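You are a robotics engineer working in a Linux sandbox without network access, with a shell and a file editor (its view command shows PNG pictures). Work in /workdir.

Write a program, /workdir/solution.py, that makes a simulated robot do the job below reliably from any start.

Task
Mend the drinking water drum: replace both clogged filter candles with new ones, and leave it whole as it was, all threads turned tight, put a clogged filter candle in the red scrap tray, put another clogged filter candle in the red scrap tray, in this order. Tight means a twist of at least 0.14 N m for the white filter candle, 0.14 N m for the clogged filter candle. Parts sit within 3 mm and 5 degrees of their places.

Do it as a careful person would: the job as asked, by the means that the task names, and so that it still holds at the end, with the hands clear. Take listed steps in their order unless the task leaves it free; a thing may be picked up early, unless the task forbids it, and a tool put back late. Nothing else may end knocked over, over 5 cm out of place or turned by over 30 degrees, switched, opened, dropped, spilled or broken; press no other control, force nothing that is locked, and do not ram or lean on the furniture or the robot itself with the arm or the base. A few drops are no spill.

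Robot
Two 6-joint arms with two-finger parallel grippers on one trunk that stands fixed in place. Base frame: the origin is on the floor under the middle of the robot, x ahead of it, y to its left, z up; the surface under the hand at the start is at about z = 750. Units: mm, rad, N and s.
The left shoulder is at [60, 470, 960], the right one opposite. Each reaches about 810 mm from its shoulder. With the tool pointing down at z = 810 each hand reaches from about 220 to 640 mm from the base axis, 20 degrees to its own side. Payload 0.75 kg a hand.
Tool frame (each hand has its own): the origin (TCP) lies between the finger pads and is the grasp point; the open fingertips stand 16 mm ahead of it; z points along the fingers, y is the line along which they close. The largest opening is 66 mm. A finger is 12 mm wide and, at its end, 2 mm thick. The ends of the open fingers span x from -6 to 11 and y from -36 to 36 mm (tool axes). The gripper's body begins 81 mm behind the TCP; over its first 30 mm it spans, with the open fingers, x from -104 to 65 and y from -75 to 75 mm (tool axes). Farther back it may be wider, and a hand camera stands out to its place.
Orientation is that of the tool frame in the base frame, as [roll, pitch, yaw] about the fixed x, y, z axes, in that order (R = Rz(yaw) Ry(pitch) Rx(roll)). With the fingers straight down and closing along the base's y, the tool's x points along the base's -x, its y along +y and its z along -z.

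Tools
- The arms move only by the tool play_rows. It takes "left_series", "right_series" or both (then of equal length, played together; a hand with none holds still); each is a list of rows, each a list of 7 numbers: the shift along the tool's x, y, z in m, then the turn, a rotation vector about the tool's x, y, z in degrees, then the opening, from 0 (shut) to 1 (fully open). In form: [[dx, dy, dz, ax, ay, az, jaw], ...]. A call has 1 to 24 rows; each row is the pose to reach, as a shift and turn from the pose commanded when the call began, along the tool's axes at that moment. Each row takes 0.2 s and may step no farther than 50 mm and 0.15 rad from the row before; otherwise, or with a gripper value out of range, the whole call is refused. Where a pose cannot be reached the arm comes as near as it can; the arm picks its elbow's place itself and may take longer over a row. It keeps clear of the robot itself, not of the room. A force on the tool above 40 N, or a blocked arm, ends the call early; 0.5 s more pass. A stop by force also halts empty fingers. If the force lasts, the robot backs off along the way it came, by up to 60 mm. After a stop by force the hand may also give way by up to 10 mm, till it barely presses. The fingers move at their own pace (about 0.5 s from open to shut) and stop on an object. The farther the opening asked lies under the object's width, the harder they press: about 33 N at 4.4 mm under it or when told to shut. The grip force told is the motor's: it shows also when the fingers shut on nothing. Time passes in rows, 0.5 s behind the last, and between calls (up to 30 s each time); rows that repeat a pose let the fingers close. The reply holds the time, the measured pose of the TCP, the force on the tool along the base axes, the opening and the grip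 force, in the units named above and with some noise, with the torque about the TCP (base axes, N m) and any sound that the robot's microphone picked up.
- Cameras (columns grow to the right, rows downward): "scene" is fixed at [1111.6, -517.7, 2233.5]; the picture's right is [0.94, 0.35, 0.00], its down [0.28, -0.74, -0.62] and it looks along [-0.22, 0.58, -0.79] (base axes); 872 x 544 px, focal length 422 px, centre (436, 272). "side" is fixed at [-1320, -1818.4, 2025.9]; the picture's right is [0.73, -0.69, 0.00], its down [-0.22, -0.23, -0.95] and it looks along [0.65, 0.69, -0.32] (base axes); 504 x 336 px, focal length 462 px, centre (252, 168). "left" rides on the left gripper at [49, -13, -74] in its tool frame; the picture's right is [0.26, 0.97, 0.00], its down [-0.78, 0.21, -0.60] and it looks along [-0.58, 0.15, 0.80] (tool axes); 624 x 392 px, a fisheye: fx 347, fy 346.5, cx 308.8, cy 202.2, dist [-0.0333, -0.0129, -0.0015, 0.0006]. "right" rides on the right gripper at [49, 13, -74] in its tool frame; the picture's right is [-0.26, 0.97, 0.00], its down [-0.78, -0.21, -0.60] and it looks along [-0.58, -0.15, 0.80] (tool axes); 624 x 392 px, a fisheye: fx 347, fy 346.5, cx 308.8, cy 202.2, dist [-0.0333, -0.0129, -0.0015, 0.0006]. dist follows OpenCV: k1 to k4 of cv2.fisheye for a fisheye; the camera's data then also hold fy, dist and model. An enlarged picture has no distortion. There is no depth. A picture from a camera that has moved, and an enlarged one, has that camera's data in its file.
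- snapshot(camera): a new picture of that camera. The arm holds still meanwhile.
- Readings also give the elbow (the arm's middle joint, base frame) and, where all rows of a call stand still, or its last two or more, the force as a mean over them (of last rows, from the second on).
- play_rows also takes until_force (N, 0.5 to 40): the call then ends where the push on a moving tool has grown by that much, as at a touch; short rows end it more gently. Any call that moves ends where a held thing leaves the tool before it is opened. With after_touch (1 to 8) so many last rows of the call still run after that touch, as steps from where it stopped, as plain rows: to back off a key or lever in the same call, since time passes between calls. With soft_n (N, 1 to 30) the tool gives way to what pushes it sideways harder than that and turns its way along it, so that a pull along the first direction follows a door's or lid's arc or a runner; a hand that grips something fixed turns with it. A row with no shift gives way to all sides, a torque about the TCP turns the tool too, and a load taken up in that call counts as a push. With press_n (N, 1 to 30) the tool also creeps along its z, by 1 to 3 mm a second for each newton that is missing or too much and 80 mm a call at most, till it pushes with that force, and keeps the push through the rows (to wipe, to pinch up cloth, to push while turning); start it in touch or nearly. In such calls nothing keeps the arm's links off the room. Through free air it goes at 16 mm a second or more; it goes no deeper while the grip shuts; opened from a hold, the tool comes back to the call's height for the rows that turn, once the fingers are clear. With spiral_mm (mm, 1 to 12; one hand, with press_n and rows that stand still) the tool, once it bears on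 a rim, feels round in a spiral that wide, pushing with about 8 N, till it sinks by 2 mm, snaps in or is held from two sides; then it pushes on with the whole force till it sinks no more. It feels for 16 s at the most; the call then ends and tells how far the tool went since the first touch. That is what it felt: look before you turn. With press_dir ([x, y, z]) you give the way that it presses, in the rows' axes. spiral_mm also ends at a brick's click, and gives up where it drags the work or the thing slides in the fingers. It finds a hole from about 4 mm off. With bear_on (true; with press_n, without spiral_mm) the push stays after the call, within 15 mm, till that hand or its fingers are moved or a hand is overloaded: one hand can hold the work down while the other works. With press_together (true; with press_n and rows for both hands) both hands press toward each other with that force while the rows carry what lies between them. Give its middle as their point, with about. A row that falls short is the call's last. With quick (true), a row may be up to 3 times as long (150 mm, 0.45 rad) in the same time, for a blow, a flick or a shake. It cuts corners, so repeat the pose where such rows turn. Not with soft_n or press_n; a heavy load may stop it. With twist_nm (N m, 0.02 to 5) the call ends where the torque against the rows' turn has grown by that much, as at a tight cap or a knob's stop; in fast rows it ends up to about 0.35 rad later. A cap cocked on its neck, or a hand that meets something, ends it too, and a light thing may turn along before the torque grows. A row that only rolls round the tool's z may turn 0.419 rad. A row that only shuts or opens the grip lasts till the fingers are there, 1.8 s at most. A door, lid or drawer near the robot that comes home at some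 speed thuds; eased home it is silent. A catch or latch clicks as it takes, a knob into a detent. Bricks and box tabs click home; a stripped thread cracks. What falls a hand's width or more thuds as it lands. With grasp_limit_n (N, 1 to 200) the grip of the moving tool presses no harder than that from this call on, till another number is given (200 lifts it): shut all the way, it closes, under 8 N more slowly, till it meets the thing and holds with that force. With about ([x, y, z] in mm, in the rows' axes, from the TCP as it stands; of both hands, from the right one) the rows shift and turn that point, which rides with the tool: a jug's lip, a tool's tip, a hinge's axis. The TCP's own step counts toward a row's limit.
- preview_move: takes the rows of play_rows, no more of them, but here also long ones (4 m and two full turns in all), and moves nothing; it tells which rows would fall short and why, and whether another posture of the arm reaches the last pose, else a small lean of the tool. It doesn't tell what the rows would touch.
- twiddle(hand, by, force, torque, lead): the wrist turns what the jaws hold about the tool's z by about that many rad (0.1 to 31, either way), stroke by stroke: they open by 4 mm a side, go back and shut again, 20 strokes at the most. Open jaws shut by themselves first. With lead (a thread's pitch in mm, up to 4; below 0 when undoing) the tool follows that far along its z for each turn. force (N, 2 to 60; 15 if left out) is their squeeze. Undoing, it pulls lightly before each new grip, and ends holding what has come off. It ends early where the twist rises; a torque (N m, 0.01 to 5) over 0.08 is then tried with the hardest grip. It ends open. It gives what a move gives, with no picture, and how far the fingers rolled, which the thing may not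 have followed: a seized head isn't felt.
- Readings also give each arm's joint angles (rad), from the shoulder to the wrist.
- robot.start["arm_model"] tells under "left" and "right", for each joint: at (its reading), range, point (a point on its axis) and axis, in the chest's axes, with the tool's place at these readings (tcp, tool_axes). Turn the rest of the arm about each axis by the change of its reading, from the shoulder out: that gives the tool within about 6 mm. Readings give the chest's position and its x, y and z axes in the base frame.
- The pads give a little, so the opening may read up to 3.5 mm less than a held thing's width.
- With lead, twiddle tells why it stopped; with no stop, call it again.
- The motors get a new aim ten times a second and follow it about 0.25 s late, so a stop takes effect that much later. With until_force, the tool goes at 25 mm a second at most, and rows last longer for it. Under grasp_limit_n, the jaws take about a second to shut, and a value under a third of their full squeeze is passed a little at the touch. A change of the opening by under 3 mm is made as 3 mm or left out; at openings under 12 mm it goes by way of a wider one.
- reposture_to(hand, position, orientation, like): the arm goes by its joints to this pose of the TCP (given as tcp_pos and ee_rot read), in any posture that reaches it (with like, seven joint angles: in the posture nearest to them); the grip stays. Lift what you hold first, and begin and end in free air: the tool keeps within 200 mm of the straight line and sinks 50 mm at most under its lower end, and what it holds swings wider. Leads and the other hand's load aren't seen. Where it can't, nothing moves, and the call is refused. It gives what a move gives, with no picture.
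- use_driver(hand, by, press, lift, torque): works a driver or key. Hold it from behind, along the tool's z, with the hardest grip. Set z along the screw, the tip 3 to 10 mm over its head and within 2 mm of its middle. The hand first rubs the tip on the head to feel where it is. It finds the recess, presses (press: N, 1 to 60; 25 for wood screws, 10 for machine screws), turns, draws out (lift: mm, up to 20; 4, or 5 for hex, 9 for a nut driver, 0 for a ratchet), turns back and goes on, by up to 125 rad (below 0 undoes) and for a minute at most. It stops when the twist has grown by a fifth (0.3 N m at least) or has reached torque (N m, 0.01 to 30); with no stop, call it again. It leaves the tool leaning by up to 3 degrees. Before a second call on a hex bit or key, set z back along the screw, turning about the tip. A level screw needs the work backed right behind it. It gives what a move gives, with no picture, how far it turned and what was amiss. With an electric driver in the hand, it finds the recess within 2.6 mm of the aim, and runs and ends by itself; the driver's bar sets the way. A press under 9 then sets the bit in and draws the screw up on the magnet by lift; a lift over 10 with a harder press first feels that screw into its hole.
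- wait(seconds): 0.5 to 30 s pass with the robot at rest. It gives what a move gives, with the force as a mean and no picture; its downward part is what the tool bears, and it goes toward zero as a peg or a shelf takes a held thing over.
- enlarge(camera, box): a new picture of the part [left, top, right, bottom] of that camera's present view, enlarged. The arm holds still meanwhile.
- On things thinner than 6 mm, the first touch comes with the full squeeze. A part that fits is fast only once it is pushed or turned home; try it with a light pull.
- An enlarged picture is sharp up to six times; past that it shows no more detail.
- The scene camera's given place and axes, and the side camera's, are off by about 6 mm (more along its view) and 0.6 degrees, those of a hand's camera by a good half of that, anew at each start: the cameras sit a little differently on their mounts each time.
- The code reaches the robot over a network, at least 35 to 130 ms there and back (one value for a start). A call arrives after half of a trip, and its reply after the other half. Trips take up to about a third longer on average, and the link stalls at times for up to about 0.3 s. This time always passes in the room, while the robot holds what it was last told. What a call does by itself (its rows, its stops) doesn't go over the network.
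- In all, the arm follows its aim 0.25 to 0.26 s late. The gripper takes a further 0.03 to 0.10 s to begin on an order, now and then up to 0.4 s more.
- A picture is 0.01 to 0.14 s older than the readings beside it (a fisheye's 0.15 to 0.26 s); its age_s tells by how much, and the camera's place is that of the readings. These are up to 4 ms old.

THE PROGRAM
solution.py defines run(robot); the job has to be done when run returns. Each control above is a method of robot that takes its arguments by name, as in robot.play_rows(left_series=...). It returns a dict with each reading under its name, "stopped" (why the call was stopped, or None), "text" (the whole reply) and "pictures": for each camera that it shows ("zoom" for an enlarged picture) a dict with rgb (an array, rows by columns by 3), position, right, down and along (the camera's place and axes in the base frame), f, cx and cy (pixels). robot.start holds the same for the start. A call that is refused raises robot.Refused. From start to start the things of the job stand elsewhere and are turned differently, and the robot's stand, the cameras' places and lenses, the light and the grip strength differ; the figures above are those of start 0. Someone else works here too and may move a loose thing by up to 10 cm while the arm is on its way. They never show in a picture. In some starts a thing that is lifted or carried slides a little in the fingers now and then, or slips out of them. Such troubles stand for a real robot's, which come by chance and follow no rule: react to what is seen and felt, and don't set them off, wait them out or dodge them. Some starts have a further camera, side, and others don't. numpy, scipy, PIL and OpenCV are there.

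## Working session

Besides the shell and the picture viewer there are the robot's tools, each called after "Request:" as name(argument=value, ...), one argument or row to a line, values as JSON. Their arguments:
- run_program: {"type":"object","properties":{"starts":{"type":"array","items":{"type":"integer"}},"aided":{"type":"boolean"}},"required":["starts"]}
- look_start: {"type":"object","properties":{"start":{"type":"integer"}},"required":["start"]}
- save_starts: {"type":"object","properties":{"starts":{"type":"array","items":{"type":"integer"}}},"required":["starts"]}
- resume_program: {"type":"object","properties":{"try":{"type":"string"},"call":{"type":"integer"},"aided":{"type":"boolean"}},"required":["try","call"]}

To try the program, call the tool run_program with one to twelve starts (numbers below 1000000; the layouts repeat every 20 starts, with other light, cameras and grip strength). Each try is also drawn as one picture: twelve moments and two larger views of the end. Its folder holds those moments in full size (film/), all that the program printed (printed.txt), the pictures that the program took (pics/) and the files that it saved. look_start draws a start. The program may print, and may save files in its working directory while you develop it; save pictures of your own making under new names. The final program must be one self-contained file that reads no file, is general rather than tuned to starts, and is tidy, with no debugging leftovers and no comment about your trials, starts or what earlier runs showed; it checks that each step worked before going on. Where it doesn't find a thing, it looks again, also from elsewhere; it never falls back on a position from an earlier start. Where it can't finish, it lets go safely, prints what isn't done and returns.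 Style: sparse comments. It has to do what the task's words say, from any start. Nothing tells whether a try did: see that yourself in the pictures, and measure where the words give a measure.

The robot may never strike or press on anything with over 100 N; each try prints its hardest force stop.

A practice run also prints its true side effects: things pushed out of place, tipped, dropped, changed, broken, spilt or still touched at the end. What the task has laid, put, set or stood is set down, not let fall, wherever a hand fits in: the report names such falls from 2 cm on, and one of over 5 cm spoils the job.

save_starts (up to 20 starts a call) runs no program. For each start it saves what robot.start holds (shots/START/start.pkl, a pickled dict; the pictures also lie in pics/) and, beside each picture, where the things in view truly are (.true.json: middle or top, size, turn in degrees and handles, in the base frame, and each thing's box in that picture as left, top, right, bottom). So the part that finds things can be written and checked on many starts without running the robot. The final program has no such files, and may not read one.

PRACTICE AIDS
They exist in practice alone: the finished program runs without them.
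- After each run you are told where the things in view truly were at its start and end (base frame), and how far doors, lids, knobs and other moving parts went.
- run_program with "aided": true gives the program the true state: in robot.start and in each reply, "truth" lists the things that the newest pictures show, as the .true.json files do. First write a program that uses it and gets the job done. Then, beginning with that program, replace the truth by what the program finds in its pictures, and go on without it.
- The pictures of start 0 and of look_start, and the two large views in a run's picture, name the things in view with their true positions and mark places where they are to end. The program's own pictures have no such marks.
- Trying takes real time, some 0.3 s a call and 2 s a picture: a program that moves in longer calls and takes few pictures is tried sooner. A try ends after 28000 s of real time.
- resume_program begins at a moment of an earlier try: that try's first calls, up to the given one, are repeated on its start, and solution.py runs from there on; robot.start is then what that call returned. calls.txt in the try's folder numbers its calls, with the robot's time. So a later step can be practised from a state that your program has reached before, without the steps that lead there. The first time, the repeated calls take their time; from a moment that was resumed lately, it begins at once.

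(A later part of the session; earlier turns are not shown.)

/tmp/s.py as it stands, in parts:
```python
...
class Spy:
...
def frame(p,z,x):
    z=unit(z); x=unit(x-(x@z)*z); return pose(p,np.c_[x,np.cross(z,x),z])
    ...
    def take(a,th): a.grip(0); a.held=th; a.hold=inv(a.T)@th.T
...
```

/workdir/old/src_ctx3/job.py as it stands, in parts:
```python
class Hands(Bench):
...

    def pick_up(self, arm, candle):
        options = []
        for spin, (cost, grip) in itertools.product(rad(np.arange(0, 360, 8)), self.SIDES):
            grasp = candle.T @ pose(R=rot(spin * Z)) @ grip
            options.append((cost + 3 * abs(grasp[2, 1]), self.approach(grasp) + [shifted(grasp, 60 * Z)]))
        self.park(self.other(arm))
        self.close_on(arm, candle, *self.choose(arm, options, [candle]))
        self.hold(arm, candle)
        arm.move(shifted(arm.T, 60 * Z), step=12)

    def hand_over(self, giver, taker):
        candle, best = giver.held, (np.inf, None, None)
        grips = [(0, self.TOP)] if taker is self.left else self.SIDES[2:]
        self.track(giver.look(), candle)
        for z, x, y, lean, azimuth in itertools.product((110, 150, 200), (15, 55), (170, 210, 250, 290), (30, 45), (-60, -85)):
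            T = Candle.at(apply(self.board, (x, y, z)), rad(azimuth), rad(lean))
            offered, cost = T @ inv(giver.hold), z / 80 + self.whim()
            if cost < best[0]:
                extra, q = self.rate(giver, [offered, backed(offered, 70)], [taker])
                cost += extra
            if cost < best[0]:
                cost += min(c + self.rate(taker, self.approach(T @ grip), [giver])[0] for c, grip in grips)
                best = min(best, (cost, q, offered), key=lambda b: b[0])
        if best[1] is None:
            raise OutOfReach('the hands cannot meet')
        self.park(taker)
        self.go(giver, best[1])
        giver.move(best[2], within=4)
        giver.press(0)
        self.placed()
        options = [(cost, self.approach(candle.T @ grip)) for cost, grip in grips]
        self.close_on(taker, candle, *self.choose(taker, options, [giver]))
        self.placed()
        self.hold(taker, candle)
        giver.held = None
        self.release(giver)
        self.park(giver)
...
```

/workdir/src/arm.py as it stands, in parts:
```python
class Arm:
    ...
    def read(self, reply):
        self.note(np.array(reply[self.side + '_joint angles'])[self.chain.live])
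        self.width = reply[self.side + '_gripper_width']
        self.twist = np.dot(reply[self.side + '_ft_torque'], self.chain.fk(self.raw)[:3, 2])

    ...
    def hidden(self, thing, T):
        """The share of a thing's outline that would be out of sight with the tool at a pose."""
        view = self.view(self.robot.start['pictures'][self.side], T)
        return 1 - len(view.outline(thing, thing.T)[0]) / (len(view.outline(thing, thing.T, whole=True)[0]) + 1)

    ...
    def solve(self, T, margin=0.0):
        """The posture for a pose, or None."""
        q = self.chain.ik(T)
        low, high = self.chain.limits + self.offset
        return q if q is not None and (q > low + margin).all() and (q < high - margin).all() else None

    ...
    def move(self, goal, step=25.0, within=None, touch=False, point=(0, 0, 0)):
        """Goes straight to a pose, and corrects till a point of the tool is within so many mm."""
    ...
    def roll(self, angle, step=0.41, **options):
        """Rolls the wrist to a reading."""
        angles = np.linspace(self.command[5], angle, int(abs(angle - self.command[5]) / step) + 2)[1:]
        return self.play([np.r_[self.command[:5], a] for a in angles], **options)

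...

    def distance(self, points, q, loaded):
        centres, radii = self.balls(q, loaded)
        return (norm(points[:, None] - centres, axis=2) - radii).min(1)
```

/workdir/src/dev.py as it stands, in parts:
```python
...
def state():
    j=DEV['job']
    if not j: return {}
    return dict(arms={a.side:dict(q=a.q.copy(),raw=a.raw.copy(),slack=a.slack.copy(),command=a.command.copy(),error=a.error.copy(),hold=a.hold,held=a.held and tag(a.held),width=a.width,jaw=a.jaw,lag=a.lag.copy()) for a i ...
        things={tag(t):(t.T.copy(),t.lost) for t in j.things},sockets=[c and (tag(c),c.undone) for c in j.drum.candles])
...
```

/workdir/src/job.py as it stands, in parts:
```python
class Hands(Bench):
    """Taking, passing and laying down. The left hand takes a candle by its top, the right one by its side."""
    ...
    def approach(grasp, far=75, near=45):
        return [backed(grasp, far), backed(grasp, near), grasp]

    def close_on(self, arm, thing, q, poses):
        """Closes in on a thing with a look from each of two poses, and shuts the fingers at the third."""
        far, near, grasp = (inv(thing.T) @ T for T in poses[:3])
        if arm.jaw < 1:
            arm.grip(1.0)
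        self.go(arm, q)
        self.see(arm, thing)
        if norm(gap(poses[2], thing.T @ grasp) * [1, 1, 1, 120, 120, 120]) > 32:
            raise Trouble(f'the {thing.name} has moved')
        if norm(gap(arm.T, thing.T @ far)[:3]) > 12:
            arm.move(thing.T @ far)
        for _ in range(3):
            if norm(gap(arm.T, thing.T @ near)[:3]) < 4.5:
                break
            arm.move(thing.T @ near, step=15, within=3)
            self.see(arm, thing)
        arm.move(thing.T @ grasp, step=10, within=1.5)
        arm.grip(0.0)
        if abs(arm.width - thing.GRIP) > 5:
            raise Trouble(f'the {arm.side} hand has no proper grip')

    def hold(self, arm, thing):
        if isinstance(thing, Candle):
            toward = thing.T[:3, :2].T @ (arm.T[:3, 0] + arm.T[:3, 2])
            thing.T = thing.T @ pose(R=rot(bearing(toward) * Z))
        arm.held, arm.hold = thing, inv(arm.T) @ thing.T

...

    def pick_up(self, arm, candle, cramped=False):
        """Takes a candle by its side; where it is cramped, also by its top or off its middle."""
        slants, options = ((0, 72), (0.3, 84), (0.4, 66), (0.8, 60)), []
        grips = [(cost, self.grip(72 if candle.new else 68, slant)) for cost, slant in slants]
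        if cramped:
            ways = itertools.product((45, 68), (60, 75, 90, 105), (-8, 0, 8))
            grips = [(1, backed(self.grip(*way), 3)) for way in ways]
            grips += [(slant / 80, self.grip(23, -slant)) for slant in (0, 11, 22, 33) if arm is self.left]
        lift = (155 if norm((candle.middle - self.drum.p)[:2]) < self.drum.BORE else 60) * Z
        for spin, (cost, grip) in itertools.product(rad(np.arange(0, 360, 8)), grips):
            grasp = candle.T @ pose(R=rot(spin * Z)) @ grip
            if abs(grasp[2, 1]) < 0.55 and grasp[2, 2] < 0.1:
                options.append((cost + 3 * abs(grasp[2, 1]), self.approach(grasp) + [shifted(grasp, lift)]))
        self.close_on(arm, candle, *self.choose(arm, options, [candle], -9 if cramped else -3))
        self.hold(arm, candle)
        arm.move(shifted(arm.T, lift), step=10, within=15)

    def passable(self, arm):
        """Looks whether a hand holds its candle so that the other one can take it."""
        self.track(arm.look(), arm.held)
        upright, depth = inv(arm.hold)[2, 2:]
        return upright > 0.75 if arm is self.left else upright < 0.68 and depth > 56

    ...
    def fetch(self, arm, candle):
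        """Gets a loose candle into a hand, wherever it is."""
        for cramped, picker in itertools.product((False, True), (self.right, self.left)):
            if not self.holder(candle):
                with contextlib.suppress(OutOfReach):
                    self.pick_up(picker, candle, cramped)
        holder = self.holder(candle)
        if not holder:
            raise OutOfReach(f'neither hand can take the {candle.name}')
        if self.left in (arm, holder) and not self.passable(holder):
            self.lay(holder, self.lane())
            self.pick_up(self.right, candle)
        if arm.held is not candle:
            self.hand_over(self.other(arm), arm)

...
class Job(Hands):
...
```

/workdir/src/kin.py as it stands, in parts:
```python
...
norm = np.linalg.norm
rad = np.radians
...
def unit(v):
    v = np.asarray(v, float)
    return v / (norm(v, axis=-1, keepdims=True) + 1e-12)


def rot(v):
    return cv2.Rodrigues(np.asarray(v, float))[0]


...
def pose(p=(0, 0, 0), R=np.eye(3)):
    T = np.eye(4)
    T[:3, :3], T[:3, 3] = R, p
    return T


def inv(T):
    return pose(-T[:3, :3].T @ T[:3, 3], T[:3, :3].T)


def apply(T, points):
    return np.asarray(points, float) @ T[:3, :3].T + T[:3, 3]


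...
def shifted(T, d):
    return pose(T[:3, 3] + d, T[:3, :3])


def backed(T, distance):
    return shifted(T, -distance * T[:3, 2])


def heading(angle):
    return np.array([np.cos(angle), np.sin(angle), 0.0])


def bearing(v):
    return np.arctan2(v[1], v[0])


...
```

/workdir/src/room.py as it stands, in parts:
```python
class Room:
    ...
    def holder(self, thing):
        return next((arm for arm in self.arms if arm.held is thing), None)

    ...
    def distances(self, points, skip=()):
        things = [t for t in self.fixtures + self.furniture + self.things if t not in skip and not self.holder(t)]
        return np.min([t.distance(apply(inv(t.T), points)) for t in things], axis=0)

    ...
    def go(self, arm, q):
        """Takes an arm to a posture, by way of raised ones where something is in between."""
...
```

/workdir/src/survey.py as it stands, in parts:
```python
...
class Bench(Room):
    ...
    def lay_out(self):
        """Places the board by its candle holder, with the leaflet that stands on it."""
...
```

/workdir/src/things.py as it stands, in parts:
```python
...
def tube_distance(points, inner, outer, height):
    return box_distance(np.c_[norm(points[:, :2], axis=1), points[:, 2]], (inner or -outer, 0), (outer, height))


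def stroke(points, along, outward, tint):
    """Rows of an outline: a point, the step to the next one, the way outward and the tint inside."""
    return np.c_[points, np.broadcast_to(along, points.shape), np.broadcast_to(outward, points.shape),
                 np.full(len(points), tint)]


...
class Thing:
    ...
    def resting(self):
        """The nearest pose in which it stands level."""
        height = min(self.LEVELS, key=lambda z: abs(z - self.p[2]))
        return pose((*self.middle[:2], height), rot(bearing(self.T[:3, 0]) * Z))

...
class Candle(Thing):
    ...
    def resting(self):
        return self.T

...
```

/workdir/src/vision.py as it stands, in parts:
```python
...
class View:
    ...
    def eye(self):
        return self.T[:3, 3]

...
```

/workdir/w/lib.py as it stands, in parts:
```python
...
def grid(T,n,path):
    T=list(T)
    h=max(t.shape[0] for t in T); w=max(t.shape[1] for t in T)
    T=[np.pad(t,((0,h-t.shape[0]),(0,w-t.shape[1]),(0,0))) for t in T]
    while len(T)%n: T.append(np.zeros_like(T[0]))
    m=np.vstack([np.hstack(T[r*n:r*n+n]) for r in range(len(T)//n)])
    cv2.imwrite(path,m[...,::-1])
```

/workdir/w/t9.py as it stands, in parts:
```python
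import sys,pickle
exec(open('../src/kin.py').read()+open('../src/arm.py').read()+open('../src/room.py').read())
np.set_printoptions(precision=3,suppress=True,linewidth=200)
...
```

View /workdir/w/o.png

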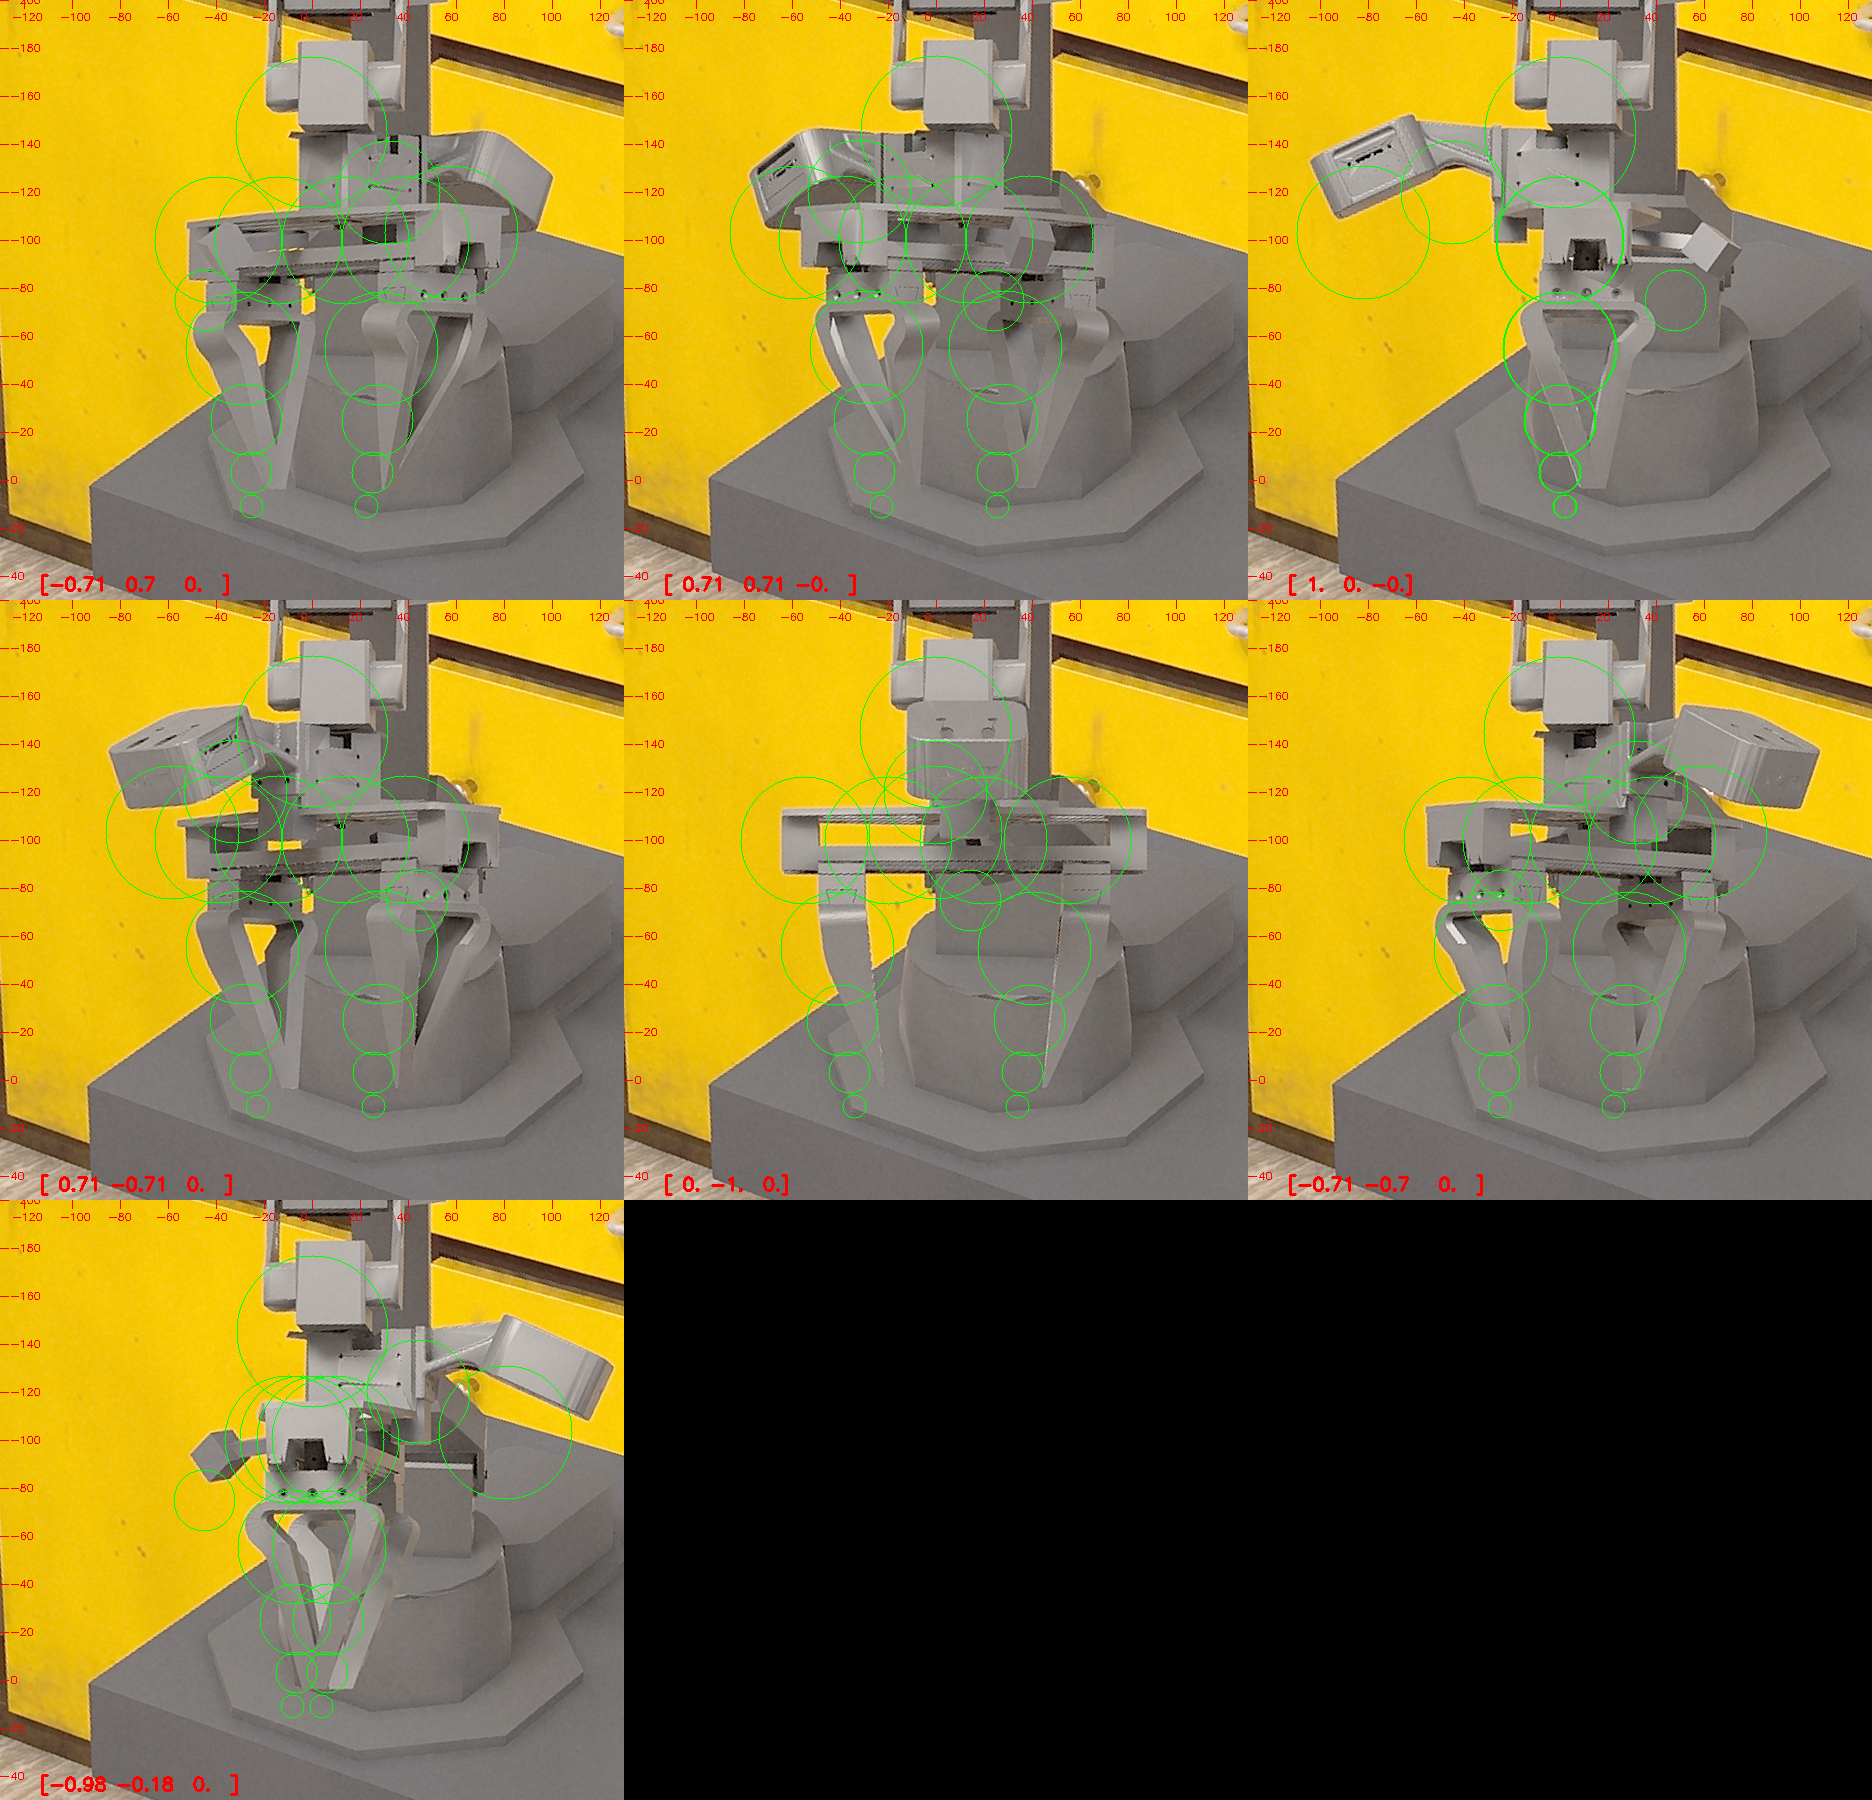

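```bash
cd /workdir/w; cat > hand.py <<'EOF'
from r import *
def poly(P,step=6,closed=True):
    P=np.array(P,float); out=[]
    for a,b in zip(P,np.roll(P,-1,0) if closed else P[1:]): out+=list(np.linspace(a,b,int(norm(b-a)/step)+2)[:-1])
    return out
def hand(w):
    h=w/2; P=[]
    for s in (1,-1):
        for x0,x1 in ((-4,-27),(9,28)):
            P+=poly([(x0,s*(h+3),16),(x1,s*(h+19),-52),(x1*.7,s*(h+19),-74)],closed=False); P+=poly([(x0,s*h,16),(x1,s*h,-52)],closed=False)
        for z,x0,x1,t in ((16,-4,9,3),(-52,-27,28,19),(-18,-15,18,11)): P+=poly([(x0,s*h,z),(x0,s*(h+t),z),(x1,s*(h+t),z),(x1,s*h,z)])
    for z in (-74.5,-102): P+=poly([(-18.5,-75.5,z),(18.5,-75.5,z),(18.5,75.5,z),(-18.5,75.5,z)])
    P+=poly([(-104,-22,-96.5),(-104,22,-96.5),(-66,22,-115.5),(-66,-22,-115.5)])+poly([(-114,-22,-119),(-114,22,-119)])+poly([(-90,-22,-103),(-90,22,-103)])
    P+=poly([(-37,-12,-86),(-37,12,-86),(-25,12,-86),(-25,-12,-86)])+poly([(-66,0,-115),(-37,0,-110)])
    P+=[np.array((53,-14,-84))+12*np.array(d) for d in unit([d for d in itertools.product((-1,0,1),repeat=3) if any(d)])]+poly([(19,-8,-84),(45,-12,-84)])
    return np.array(P)
def other_candle(P,x):
    r=norm(P[...,:2]-[x,0],axis=-1); z=P[...,2]
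    return np.where(z<130,r-23.5,np.hypot(np.maximum(r-3,0),z-133)-21.5)
def wall(P):
    r=norm(P[...,:2],axis=-1); d=np.stack([np.maximum(108.5-r,r-113.3),P[...,2]-158],-1)
    return norm(np.maximum(d,0),axis=-1)+np.minimum(d.max(-1),0)
def grips(depths=(25,35,45,55,65,75,85,95,104),slants=range(55,126,7),spins=range(-32,33,8),backs=(4,10),asides=(0,)):
    G=[];K=[]
    for flip,d,sl,sp,b,a in itertools.product((0,1),depths,slants,spins,backs,asides):
        # candle frame: x up
        G.append(pose(R=rot(np.pi*Z+rad(sp)*Z))@backed(pose((0,a,d),rot(rad(sl)*Y)@rot(np.pi*flip*Z)),b)); K.append((flip,d,sl,sp,b,a))
    return np.array(G),np.array(K)
def lying(x,y,a): 
    z=heading(a); return backed(pose((x,y,47.5),np.c_[Z,np.cross(z,Z),z]),63.5)
def clearance(T,G,H,other=True):
    W=T@G; P=np.einsum('gij,pj->gpi',W[:,:3,:3],H)+W[:,None,:3,3]
    d=np.minimum(wall(P),P[...,2]-22)
    if other: d=np.minimum(d,other_candle(P,-50))
    return d.min(1)
def possible(T,other=True):
    P=apply(T,np.outer([18,40,60,80,100,112],Z)); ok=norm(P[:,:2],axis=1)[0]<108.5-22 and norm(P[:,:2],axis=1)[-1]<108.5-20
    return ok and (not other or norm(P[:,:2]-[-50,0],axis=1).min()>48)
if __name__=='__main__':
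    H=hand(58); G,K=grips(); print(len(H),len(G),(lying(0,0,0)@G[40])[:3,2])
    for name,(top,d) in dict(s77=((-57,81),(0.73,-0.68)),s78=((-72.5,60.4),(0.96,-0.26))).items():
        T=lying(*(np.array(top)+63.5*np.array(d)),bearing(d))
        for other in (1,0):
            c=clearance(T,G,H,other)
            print(name,other,[(K[k].tolist(),round(c[k],1)) for k in np.argsort(-c)[:3]],'| mid',[(K[k].tolist(),round(c[k],1)) for k in np.argsort(-c-100*(abs(K[:,1]-60)<26))[:1]])
EOF
python hand.py
```

```text
478 3564 [ 0.36 -0.26 -0.9 ]
s77 1 [([1, 104, 104, 8, 10, 0], np.float64(8.9)), ([1, 104, 104, 16, 10, 0], np.float64(8.8)), ([1, 95, 111, 8, 10, 0], np.float64(7.6))] | mid [([1, 85, 125, 16, 10, 0], np.float64(4.2))]
s77 0 [([0, 75, 90, 8, 10, 0], np.float64(15.1)), ([1, 95, 97, 8, 10, 0], np.float64(14.1)), ([0, 95, 83, 8, 10, 0], np.float64(14.1))] | mid [([0, 75, 90, 8, 10, 0], np.float64(15.1))]
s78 1 [([1, 95, 97, 16, 10, 0], np.float64(9.4)), ([1, 85, 104, 16, 10, 0], np.float64(9.0)), ([1, 75, 111, 16, 10, 0], np.float64(8.2))] | mid [([1, 85, 104, 16, 10, 0], np.float64(9.0))]
s78 0 [([1, 104, 90, 16, 10, 0], np.float64(10.9)), ([0, 65, 90, 16, 10, 0], np.float64(10.9)), ([1, 95, 97, 16, 10, 0], np.float64(9.9))] | mid [([0, 65, 90, 16, 10, 0], np.float64(10.9))]
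```

```bash
cd /workdir/w; cat > t65.py <<'EOF'
from hand import *
H=hand(58)[::2].astype(np.float32); G,K=grips(depths=(25,40,55,70,83,94),slants=range(55,126,10),spins=range(-30,31,10),backs=(9,)); rng=np.random.default_rng(0); rows=[]
while len(rows)<500:
    T=lying(*rng.uniform(-75,75,2),rng.uniform(0,6.28))
    if not possible(T): continue
    c=clearance(T,G,H,1); c0=clearance(T,G,H,0); stem=apply(T,120*Z)
    rows.append((*apply(T,63.5*Z)[:2],bearing(T[:3,2]),norm(stem[:2]-[50,0]),c.max(),c0.max(),*K[c.argmax()]))
rows=np.array(rows); pickle.dump(rows,open('a.pkl','wb'))
for lim in (30,45,200):
    m=rows[:,3]<lim; print(lim,m.sum(),[(t,(rows[m,4]>t).mean().round(2),(rows[m,5]>t).mean().round(2)) for t in (-5,-2,0,2,4,6)])
im=np.full((900,900,3),255,np.uint8); s=4
cv2.circle(im,(450,450),int(108.5*s),(0,0,0)); cv2.circle(im,(450-200,450),94,(0,0,0)); cv2.circle(im,(650,450),20,(0,0,0))
for r in rows:
    col=(0,160,0) if r[4]>4 else (230,160,0) if r[4]>0 else (255,0,0); a=r[:2]*s+450; d=np.array([np.cos(r[2]),np.sin(r[2])])*14
    cv2.arrowedLine(im,tuple((a-d).astype(int)),tuple((a+d).astype(int)),col,2 if r[3]<45 else 1,cv2.LINE_AA,0,.3)
grid([im],1,'o.png')
EOF
time python t65.py
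```

```text
30 60 [(-5, np.float64(1.0), np.float64(1.0)), (-2, np.float64(1.0), np.float64(1.0)), (0, np.float64(1.0), np.float64(1.0)), (2, np.float64(0.92), np.float64(1.0)), (4, np.float64(0.8), np.float64(0.98)), (6, np.float64(0.65), np.float64(0.97))]
45 138 [(-5, np.float64(1.0), np.float64(1.0)), (-2, np.float64(1.0), np.float64(1.0)), (0, np.float64(0.95), np.float64(1.0)), (2, np.float64(0.86), np.float64(1.0)), (4, np.float64(0.64), np.float64(0.93)), (6, np.float64(0.51), np.float64(0.91))]
200 500 [(-5, np.float64(1.0), np.float64(1.0)), (-2, np.float64(1.0), np.float64(1.0)), (0, np.float64(0.96), np.float64(1.0)), (2, np.float64(0.8), np.float64(1.0)), (4, np.float64(0.59), np.float64(0.9)), (6, np.float64(0.48), np.float64(0.88))]
real	0m54.572s
user	0m47.341s
sys	0m7.396s
```

View /workdir/w/o.png

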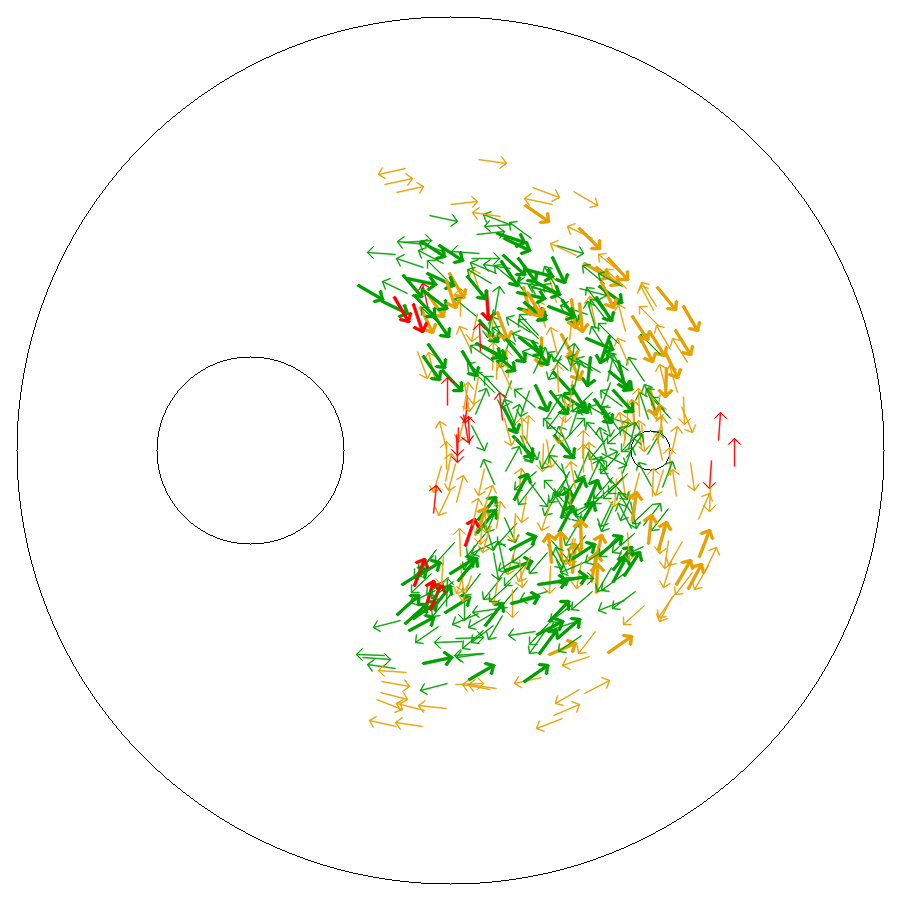

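```bash
cd /workdir; cp -r src old/src_ctx8a
python - <<'EOF'
import re
p='src/things.py'; s=open(p).read()
s=s.replace('''def stroke(points''','''def wedge(front, back, layers):
    """Points between two rectangles, each given as x from, x to, y from, y to, and z."""
    def span(a, b):
        return np.linspace(a, b, int((b - a) / 8) + 2)

    return np.array([(x, y, z) for *sides, z in np.linspace(front, back, layers)
                     for x in span(*sides[:2]) for y in span(*sides[2:])])


def stroke(points''',1)
open(p,'w').write(s)

p='src/arm.py'; s=open(p).read()
s=s.replace('''    def distance(self, points, q, loaded):''','''    def shell(self):
        """Points that show the hand's shape more closely than the balls do, in the tool's frame."""
        finger = np.vstack([wedge((-4, 9, 0, 3, 16), (-27, 28, 0, 19, -52), 7), wedge(*self.CARRIAGE, 2)])
        fingers = [(finger + self.width / 2 * Y) * (1, s, 1) for s in (1, -1)]
        return np.vstack(fingers + [wedge(*part, 2) for part in self.PARTS])

    def distance(self, points, q, loaded):''',1)
open(p,'w').write(s)
EOF
git diff --stat 2>/dev/null | tail -1; sed -n 1,16p src/arm.py
```

```text
class Arm:
    """One arm, moved by its true joint angles: the readings, their offsets and the gears' slack."""

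    SLACK = rad([0.1, 0, 0, 0.26, 0, 0.7])
    # Likely errors of the joints' zeros, of the camera's place and turn on the hand, and of the arm's stand.
    ERROR = np.r_[rad([1.5, 0.8, 1.2, 3.2, 2, 2.4]), np.full(3, 2.5), np.full(3, rad(0.3)), 3, 3, 1]
    STIFFNESS = 210.0
    PACE = np.array([0.06, 0.06, 0.06, 0.1, 0.1, 0.1])
    FINGER = np.array([(7, -1, 17), (-7, -1, 17), (7, 4, 17), (-7, 4, 17), (14, 34, -25), (18, 45, -50),
                       (-16, -1, -60), (16, 2, -60), (20, 60, -70), (-16, -1, -81)])

    def __init__(self, room, side):
        self.room, self.robot, self.side = room, room.robot, side
        start = self.robot.start
```

```bash
cd /workdir; cp old/src_ctx8a/{things,arm}.py src/; python - <<'EOF'
p='src/things.py'; s=open(p).read()
s=s.replace('''def stroke(points''','''def wedge(front, back, layers=2):
    """Layers of points between two rectangles, each given as x from, x to, y from, y to, and z."""
    def span(a, b):
        return np.linspace(a, b, int((b - a) / 8) + 2)

    return np.array([(x, y, z) for *sides, z in np.linspace(front, back, layers)
                     for x in span(*sides[:2]) for y in span(*sides[2:])])


def stroke(points''',1)
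open(p,'w').write(s)

p='src/arm.py'; s=open(p).read()
s=s.replace('''    def distance(self, points, q, loaded):''','''    def shape(self, jaw):
        """The hand more closely than the balls give it: points of its fingers, rail, camera, housing and wrist."""
        finger = wedge((-4, 9, 0, 3, 16), (-27, 28, 0, 19, -52), 7) + 33 * jaw * Y
        return np.vstack([finger, finger * (1, -1, 1), wedge((-19, 19, -76, 76, -75), (-19, 19, -76, 76, -102)),
                          wedge((46, 56, -6, 6, -72), (19, 65, -11, 11, -85)) + self.mount[1, 3] * Y,
                          wedge((-104, -25, -20, 20, -95), (-114, -25, -23, 23, -120)),
                          wedge((-25, 25, -20, 20, -125), (-28, 28, -28, 28, -160))])

    def distance(self, points, q, loaded):''',1)
open(p,'w').write(s)

p='src/job.py'; s=open(p).read()
old=s[s.index("    def pick_up(self"):s.index("    def passable(")]
new='''    def pick_up(self, arm, candle):
        """Takes a candle by its side."""
        slants, options = ((0, 72), (0.3, 84), (0.4, 66), (0.8, 60)), []
        for spin, (cost, slant) in itertools.product(rad(np.arange(0, 360, 8)), slants):
            grasp = candle.T @ pose(R=rot(spin * Z)) @ self.grip(72 if candle.new else 68, slant)
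            if abs(grasp[2, 1]) < 0.55 and grasp[2, 2] < 0.1:
                options.append((cost + 3 * abs(grasp[2, 1]), self.approach(grasp) + [shifted(grasp, 60 * Z)]))
        self.close_on(arm, candle, *self.choose(arm, options, [candle]))
        self.hold(arm, candle)
        arm.move(shifted(arm.T, 60 * Z), step=10, within=15)

    def fish_out(self, arm, candle):
        """Takes a candle from a tight spot, by whichever grip leaves the hand the most room."""
        ways = itertools.product((25, 40, 55, 70, 83, 94), range(55, 126, 10), (0, np.pi))
        grips = [(abs(depth - 62) / 25, backed(self.grip(depth, slant), 8) @ pose(R=rot(flip * Z)))
                 for depth, slant, flip in ways]
        grips += [(slant / 40 - 1, self.grip(23, -slant)) for slant in (0, 11, 22, 33) if arm is self.left]
        hand, options = arm.shape(self.AJAR), []
        lift = (155 if norm((candle.middle - self.drum.p)[:2]) < self.drum.BORE else 60) * Z
        for spin, (cost, grip) in itertools.product(rad(np.arange(0, 360, 8)), grips):
            grasp = candle.T @ pose(R=rot(spin * Z)) @ grip
            if grasp[2, 2] < -0.7 and arm.solve(grasp) is not None:
                way = self.approach(grasp, 65, 36)
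                room = min(self.distances(apply(T, hand), [candle]).min() for T in way)
                if room > -1:
                    cost += 0.6 * max(10 - room, 0) + 4 * (1 + grasp[2, 2])
                    options.append((cost, [shifted(way[0], 0.7 * lift), *way, shifted(grasp, lift)]))
        q, poses = self.choose(arm, options, self.things + self.furniture)
        arm.grip(self.AJAR)
        self.go(arm, q)
        arm.move(poses[1], step=12, within=4)
        self.close_on(arm, candle, arm.q, poses[1:], self.AJAR)
        self.hold(arm, candle)
        arm.move(shifted(arm.T, lift), step=8, within=15)

'''
s=s.replace(old,new)
s=s.replace('''    def close_on(self, arm, thing, q, poses):''','''    def close_on(self, arm, thing, q, poses, jaw=1.0):''')
s=s.replace('''        if arm.jaw < 1:
            arm.grip(1.0)
''','''        if arm.jaw != jaw:
            arm.grip(jaw)
''')
s=s.replace('''        for cramped, picker in itertools.product((False, True), (self.right, self.left)):
            if not self.holder(candle):
                with contextlib.suppress(OutOfReach):
                    self.pick_up(picker, candle, cramped)''','''        for take, picker in itertools.product((self.pick_up, self.fish_out), (self.right, self.left)):
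            if not self.holder(candle):
                with contextlib.suppress(OutOfReach):
                    take(picker, candle)''')
s=s.replace('''        upright, depth = inv(arm.hold)[2, 2:]
        return upright > 0.75 if arm is self.left else upright < 0.68 and depth > 56''','''        flipped, _, upright, depth = inv(arm.hold)[2]
        return upright > 0.75 if arm is self.left else -0.3 < upright < 0.68 and flipped < 0 and 56 < depth < 90''')
open(p,'w').write(s)
EOF
grep -n "aside" src/job.py | head; cd w; cat > t66.py <<'EOF'
# planning study: lying candles in the drum, over layouts
from hand import *
class Stop(Exception): pass
def study(name,N,seed):
    R=Run(name); n=[e['n'] for e in R.LOG if 'take_out' in e['who']][0]; R.state(n); j=R.job; j.lay_out(); R.state(n); j.calibrated=True
    j.left.raw=j.PARKED-j.left.offset; j.right.raw=j.PARKED-j.right.offset; j.left.held=None
    rng=np.random.default_rng(seed); H=hand(58); got={}
    ch=Job.choose
    def choose(s,arm,options,*a,**k):
        got['r']=ch(s,arm,options,*a,**k); got['n']=len(options); raise Stop
    j.choose=lambda *a,**k:choose(j,*a,**k); j.drum.T=j.drum.resting(); out=[]
    while len(out)<N:
        T=lying(*rng.uniform(-75,75,2),rng.uniform(0,6.28)); k=rng.integers(2)
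        if not possible(T) or norm(apply(T,120*Z)[:2]-[50,0])>rng.choice([45,45,200]): continue
        F=j.drum.T@pose(R=rot(np.pi*(1-k)*Z)); c=j.clogged[k]; c.T=F@T; c.lost=False; j.drum.candles=[None if i==k else j.clogged[i] for i in (0,1)]
        j.clogged[1-k].undone=0; j.things=[j.lid,j.tray,j.drum,*j.new,c]; t0=time.time()
        try: j.fish_out(j.left,c)
        except Stop:
            q,poses=got['r']; g=inv(c.T)@poses[3]; cl=[]
            for P in poses[1:4]:
                P=apply(inv(F)@P,H); cl.append(min(tube_distance(P,108.5,400,158).min(),other_candle(P,-50).min()))
            out.append(min(cl)); print(name,k,apply(T,63.5*Z)[:2].round(),round(np.degrees(bearing(T[:3,2]))),'opts',got['n'],'depth',g[2,3].round(),'slant',np.degrees(np.arccos(g[2,2])).round(),'flip',int(g[2,0]>0),'tilt',np.degrees(np.arccos(-poses[3][2,2])).round(),'clear',np.round(cl,1),'hid',[round(j.left.hidden(c,P),2) for P in poses[1:3]],'q',q,round(time.time()-t0,1),flush=True)
        except OutOfReach: out.append(-99); print(name,k,apply(T,63.5*Z)[:2].round(),round(np.degrees(bearing(T[:3,2]))),'NONE',flush=True)
    out=np.array(out); print('SUM',name,[(t,(out>t).mean().round(2)) for t in (-50,-2,0,2,4,6)])
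for k,name in enumerate(sys.argv[2:]): study(name,int(sys.argv[1]),k+len(sys.argv))
EOF
timeout 550 python t66.py 20 022_start80 022_start82
```

```text
10:    def grip(depth, slant, aside=0):
11:        return pose((0, aside, depth), rot(rad(slant) * Y))
401:    def lay_aside(self, candle):
514:            self.lay_aside(self.right.held)
560:                self.attempt(self.lay_aside, arm.held)
022_start80 1 [66. 12.] 96 NONE
022_start80 1 [ -6. -21.] 61 NONE
022_start80 0 [ -0. -25.] -132 opts 3 depth 38.0 slant 75.0 flip 0 tilt 16.0 clear [16.7  7.4  4.4] hid [0.01, 0.01] q [0.57 0.53 1.07 0.02 1.81 2.96] 6.8
022_start80 0 [38.  2.] 137 opts 10 depth 56.0 slant 95.0 flip 0 tilt 6.0 clear [21.2 12.8  1. ] hid [0.14, 0.14] q [0.57 0.27 1.45 0.1  1.36 1.35] 6.9
022_start80 0 [ 5. 50.] -5 NONE
022_start80 1 [56. 20.] -77 opts 2 depth 82.0 slant 85.0 flip 0 tilt 6.0 clear [ 10.1   3.6 -21.6] hid [0.29, 0.29] q [ 0.49  0.14  1.64 -0.11  1.34  0.72] 6.6
022_start80 1 [39. 18.] -58 opts 5 depth 71.0 slant 95.0 flip 1 tilt 13.0 clear [10.7  2.   2.2] hid [0.12, 0.11] q [ 0.49  0.36  1.34 -0.03  1.66 -2.1 ] 6.7
022_start80 1 [ 9. 39.] -16 opts 3 depth 72.0 slant 105.0 flip 1 tilt 19.0 clear [17.4  3.3  1.1] hid [0.15, 0.14] q [ 0.36  0.27  1.5   0.28  1.56 -1.5 ] 6.9
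022_start80 0 [43.  0.] 34 opts 19 depth 68.0 slant 75.0 flip 0 tilt 16.0 clear [9.5 8.2 7.5] hid [0.23, 0.23] q [ 0.52  0.17  1.63  0.2   1.14 -0.52] 6.6
022_start80 0 [ 0. 37.] 112 NONE
022_start80 1 [ 44. -33.] -150 opts 4 depth 71.0 slant 95.0 flip 1 tilt 6.0 clear [ 15.    6.4 -14.4] hid [0.12, 0.11] q [ 0.49  0.34  1.36 -0.11  1.48  2.58] 7.2
022_start80 0 [46. 13.] -80 NONE
022_start80 1 [ 27. -18.] 32 opts 13 depth 69.0 slant 85.0 flip 1 tilt 6.0 clear [11.5  2.3  4.8] hid [0.1, 0.09] q [ 0.53  0.28  1.44 -0.1   1.46 -0.48] 6.8
022_start80 1 [37. 18.] 162 opts 4 depth 92.0 slant 75.0 flip 0 tilt 19.0 clear [17.9 10.9 13.2] hid [0.35, 0.35] q [ 0.37  0.32  1.43  0.27  1.59 -1.52] 7.8
022_start80 1 [ 16. -11.] -81 NONE
022_start80 0 [20. -3.] -117 NONE
022_start80 0 [16. 28.] 130 opts 5 depth 39.0 slant 85.0 flip 0 tilt 6.0 clear [16.8  5.7  2.2] hid [0.01, 0.01] q [ 0.63  0.25  1.48 -0.07  1.32  1.32] 8.2
022_start80 0 [ 27. -51.] -137 opts 3 depth 39.0 slant 85.0 flip 0 tilt 21.0 clear [9.3 5.6 3.8] hid [0.01, 0.01] q [0.49 0.41 1.3  0.3  1.64 2.77] 7.4
022_start80 1 [59. -0.] 74 NONE
022_start80 1 [30. 29.] 78 opts 3 depth 56.0 slant 95.0 flip 1 tilt 6.0 clear [13.4  2.4  1.6] hid [0.31, 0.27] q [ 0.57  0.1   1.7  -0.1   1.29  0.37] 7.1
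SUM 022_start80 [(-50, np.float64(0.6)), (-2, np.float64(0.5)), (0, np.float64(0.5)), (2, np.float64(0.35)), (4, np.float64(0.15)), (6, np.float64(0.1))]
022_start82 0 [ 27. -66.] -160 NONE
022_start82 0 [ 46. -28.] 54 opts 5 depth 93.0 slant 85.0 flip 1 tilt 21.0 clear [ 6.8 10.7  2.1] hid [0.01, 0.01] q [0.38 0.69 0.83 0.36 1.63 2.91] 5.7
022_start82 0 [29. 20.] 135 opts 5 depth 41.0 slant 95.0 flip 0 tilt 13.0 clear [11.1  6.9  8.6] hid [0.01, 0.01] q [0.45 0.49 1.14 0.16 1.35 1.2 ] 5.1
022_start82 0 [32. 17.] -21 opts 5 depth 42.0 slant 105.0 flip 1 tilt 19.0 clear [17.  10.6 12.6] hid [0.52, 0.49] q [ 0.6   0.51  1.13 -0.31  1.36  1.85] 5.2
022_start82 1 [ 11. -33.] -96 NONE
022_start82 1 [ 13. -38.] -108 NONE
022_start82 1 [59. -5.] 86 opts 4 depth 56.0 slant 95.0 flip 1 tilt 6.0 clear [  8.9   3.8 -22. ] hid [0.29, 0.25] q [ 0.38  0.47  1.15 -0.09  1.46  0.3 ] 6.7
022_start82 1 [ 51. -41.] 59 NONE
022_start82 1 [ -6. -59.] 13 opts 1 depth 84.0 slant 95.0 flip 1 tilt 13.0 clear [14.2  5.2 -7.4] hid [0.01, 0.01] q [ 0.42  0.52  1.08 -0.05  1.32 -0.94] 4.6
022_start82 0 [ 36. -18.] 123 opts 7 depth 42.0 slant 105.0 flip 0 tilt 16.0 clear [13.1 11.5  3.7] hid [0.01, 0.01] q [0.43 0.63 0.92 0.26 1.69 1.  ] 6.3
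022_start82 0 [32. 31.] 152 opts 4 depth 56.0 slant 95.0 flip 0 tilt 13.0 clear [11.3  6.9  4.2] hid [0.14, 0.13] q [0.45 0.53 1.07 0.1  1.34 1.49] 5.4
022_start82 1 [ -7. -25.] 42 opts 5 depth 96.0 slant 105.0 flip 1 tilt 16.0 clear [15.8  3.3  9.4] hid [0.05, 0.24] q [ 0.39  0.3   1.44  0.06  1.14 -0.49] 5.1
022_start82 0 [ 3. 42.] -49 opts 1 depth 96.0 slant 105.0 flip 1 tilt 19.0 clear [18.4  8.5  1.3] hid [0.01, 0.01] q [ 0.57  0.4   1.31 -0.21  1.16  1.36] 5.2
022_start82 1 [ 16. -25.] -144 opts 8 depth 54.0 slant 85.0 flip 0 tilt 6.0 clear [16.   5.6  2.5] hid [0.14, 0.14] q [ 0.4   0.49  1.11 -0.01  1.43 -0.55] 5.5
022_start82 0 [43. 18.] -78 NONE
022_start82 0 [ 45. -16.] 47 opts 10 depth 69.0 slant 85.0 flip 1 tilt 13.0 clear [8.3 4.2 2. ] hid [0.1, 0.08] q [0.43 0.61 0.92 0.23 1.59 2.81] 6.0
022_start82 0 [ 22. -47.] 26 opts 1 depth 82.0 slant 85.0 flip 0 tilt 21.0 clear [ 5.4  3.9 -4.9] hid [0.29, 0.29] q [ 0.39  0.7   0.8   0.32  1.8  -0.69] 6.7
022_start82 0 [8. 4.] -56 opts 7 depth 84.0 slant 95.0 flip 1 tilt 6.0 clear [21.   4.1  4.5] hid [0.01, 0.01] q [ 0.55  0.6   0.92 -0.11  1.64  1.13] 5.6
022_start82 0 [ 38. -15.] 19 opts 17 depth 68.0 slant 75.0 flip 0 tilt 16.0 clear [11.2  8.3  6.8] hid [0.23, 0.23] q [ 0.41  0.47  1.18  0.24  1.37 -0.86] 6.4
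022_start82 1 [23.  9.] 53 opts 9 depth 69.0 slant 85.0 flip 1 tilt 6.0 clear [14.5  3.6  4.1] hid [0.11, 0.08] q [ 0.39  0.61  0.92  0.04  1.72 -0.28] 6.8
SUM 022_start82 [(-50, np.float64(0.75)), (-2, np.float64(0.6)), (0, np.float64(0.6)), (2, np.float64(0.55)), (4, np.float64(0.25)), (6, np.float64(0.15))]
```

```bash
cd /workdir/w; cat > t67.py <<'EOF'
from hand import *
import hand as hd
def solid(P):
    r=norm(P[...,:2],axis=-1); d=np.stack([108.5-r,P[...,2]-158],-1)
    return norm(np.maximum(d,0),axis=-1)+np.minimum(d.max(-1),0)
hd.wall=solid
def make(X):
    # flip,depth,slant,spin,back,aside,yaw
    n=len(X); Rz=lambda a:Rotation.from_rotvec(np.outer(a,Z)).as_matrix()
    R0=Rz(np.pi+rad(X[:,3])); R1=Rotation.from_rotvec(np.outer(rad(X[:,2]),Y)).as_matrix()@Rz(np.pi*X[:,0]+rad(X[:,6]))
    G=np.tile(np.eye(4),(n,1,1)); G[:,:3,:3]=R0@R1
    G[:,:3,3]=np.einsum('gij,gj->gi',R0,np.c_[0*X[:,0],X[:,5],X[:,1]])-X[:,4:5]*G[:,:3,2]; return G
def best(T,H,other,lo,hi,rng):
    X=rng.uniform(lo,hi,(600,7)); X[:,0]=X[:,0].round()
    for it in range(5):
        c=clearance(T,make(X),H,other); o=np.argsort(-c)[:12]; top=c[o[0]],X[o[0]]
        X=np.repeat(X[o],14,0); N=rng.normal(size=X.shape)*(hi-lo)*.12*.6**it; N[::14]=0; N[:,0]=0; X=np.clip(X+N,lo,hi)
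    return top
if __name__=='__main__':
    rng=np.random.default_rng(0); rows=[]; mode=sys.argv[1]
    if mode=='a': H=hand(58)[::2]; lo=np.array([0,22,50,-40,6,0,0.]); hi=np.array([1,95,130,40,10,0,0.])
    else: H=hand(66)[::2]; lo=np.array([0,22,50,-40,6,-5,-15.]); hi=np.array([1,95,130,40,11,5,15.])
    r2=np.random.default_rng(1)
    while len(rows)<400:
        T=lying(*r2.uniform(-75,75,2),r2.uniform(0,6.28)); stem=apply(T,120*Z)
        if not possible(T) or norm(stem[:2]-[50,0])>r2.choice([45,45,200]): continue
        c,x=best(T,H,1,lo,hi,rng); c0,_=best(T,H,0,lo,hi,rng)
        rows.append((*apply(T,63.5*Z)[:2],bearing(T[:3,2]),norm(stem[:2]-[50,0]),c,c0,*x))
    rows=np.array(rows); pickle.dump(rows,open(mode+'.pkl','wb'))
    for lim in (25,45,200):
        m=rows[:,3]<lim; print(mode,lim,m.sum(),[(t,float((rows[m,4]>t).mean().round(2)),float((rows[m,5]>t).mean().round(2))) for t in (-8,-5,-2,0,2,4,6)])
    im=np.full((900,900,3),255,np.uint8); s=4
    cv2.circle(im,(450,450),int(108.5*s),(0,0,0)); cv2.circle(im,(450-200,450),94,(0,0,0)); cv2.circle(im,(650,450),20,(0,0,0))
    for r in rows:
        col=(0,160,0) if r[4]>3 else (230,160,0) if r[4]>-2 else (255,0,0); a=r[:2]*s+450; d=np.array([np.cos(r[2]),np.sin(r[2])])*14
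        cv2.arrowedLine(im,tuple((a-d).astype(int)),tuple((a+d).astype(int)),col,2 if r[3]<25 else 1,cv2.LINE_AA,0,.3)
    grid([im],1,f'o{mode}.png')
EOF
(python t67.py a > a.txt 2>&1 &); python t67.py b > b.txt 2>&1; sleep 5; cat a.txt b.txt; python -c "
import cv2,numpy as np
cv2.imwrite('o.png',np.hstack([cv2.imread('oa.png'),cv2.imread('ob.png')]))"
```

```text
a 25 68 [(-8, 1.0, 1.0), (-5, 1.0, 1.0), (-2, 1.0, 1.0), (0, 1.0, 1.0), (2, 0.99, 1.0), (4, 0.99, 1.0), (6, 0.9, 1.0)]
a 45 232 [(-8, 1.0, 1.0), (-5, 1.0, 1.0), (-2, 0.99, 1.0), (0, 0.99, 1.0), (2, 0.91, 1.0), (4, 0.81, 1.0), (6, 0.72, 0.98)]
a 200 400 [(-8, 1.0, 1.0), (-5, 1.0, 1.0), (-2, 1.0, 1.0), (0, 0.98, 1.0), (2, 0.9, 1.0), (4, 0.8, 1.0), (6, 0.67, 0.97)]
b 25 68 [(-8, 1.0, 1.0), (-5, 1.0, 1.0), (-2, 1.0, 1.0), (0, 1.0, 1.0), (2, 1.0, 1.0), (4, 1.0, 1.0), (6, 0.99, 1.0)]
b 45 232 [(-8, 1.0, 1.0), (-5, 1.0, 1.0), (-2, 1.0, 1.0), (0, 1.0, 1.0), (2, 1.0, 1.0), (4, 0.97, 1.0), (6, 0.86, 0.98)]
b 200 400 [(-8, 1.0, 1.0), (-5, 1.0, 1.0), (-2, 1.0, 1.0), (0, 1.0, 1.0), (2, 0.99, 1.0), (4, 0.96, 0.99), (6, 0.86, 0.96)]
```

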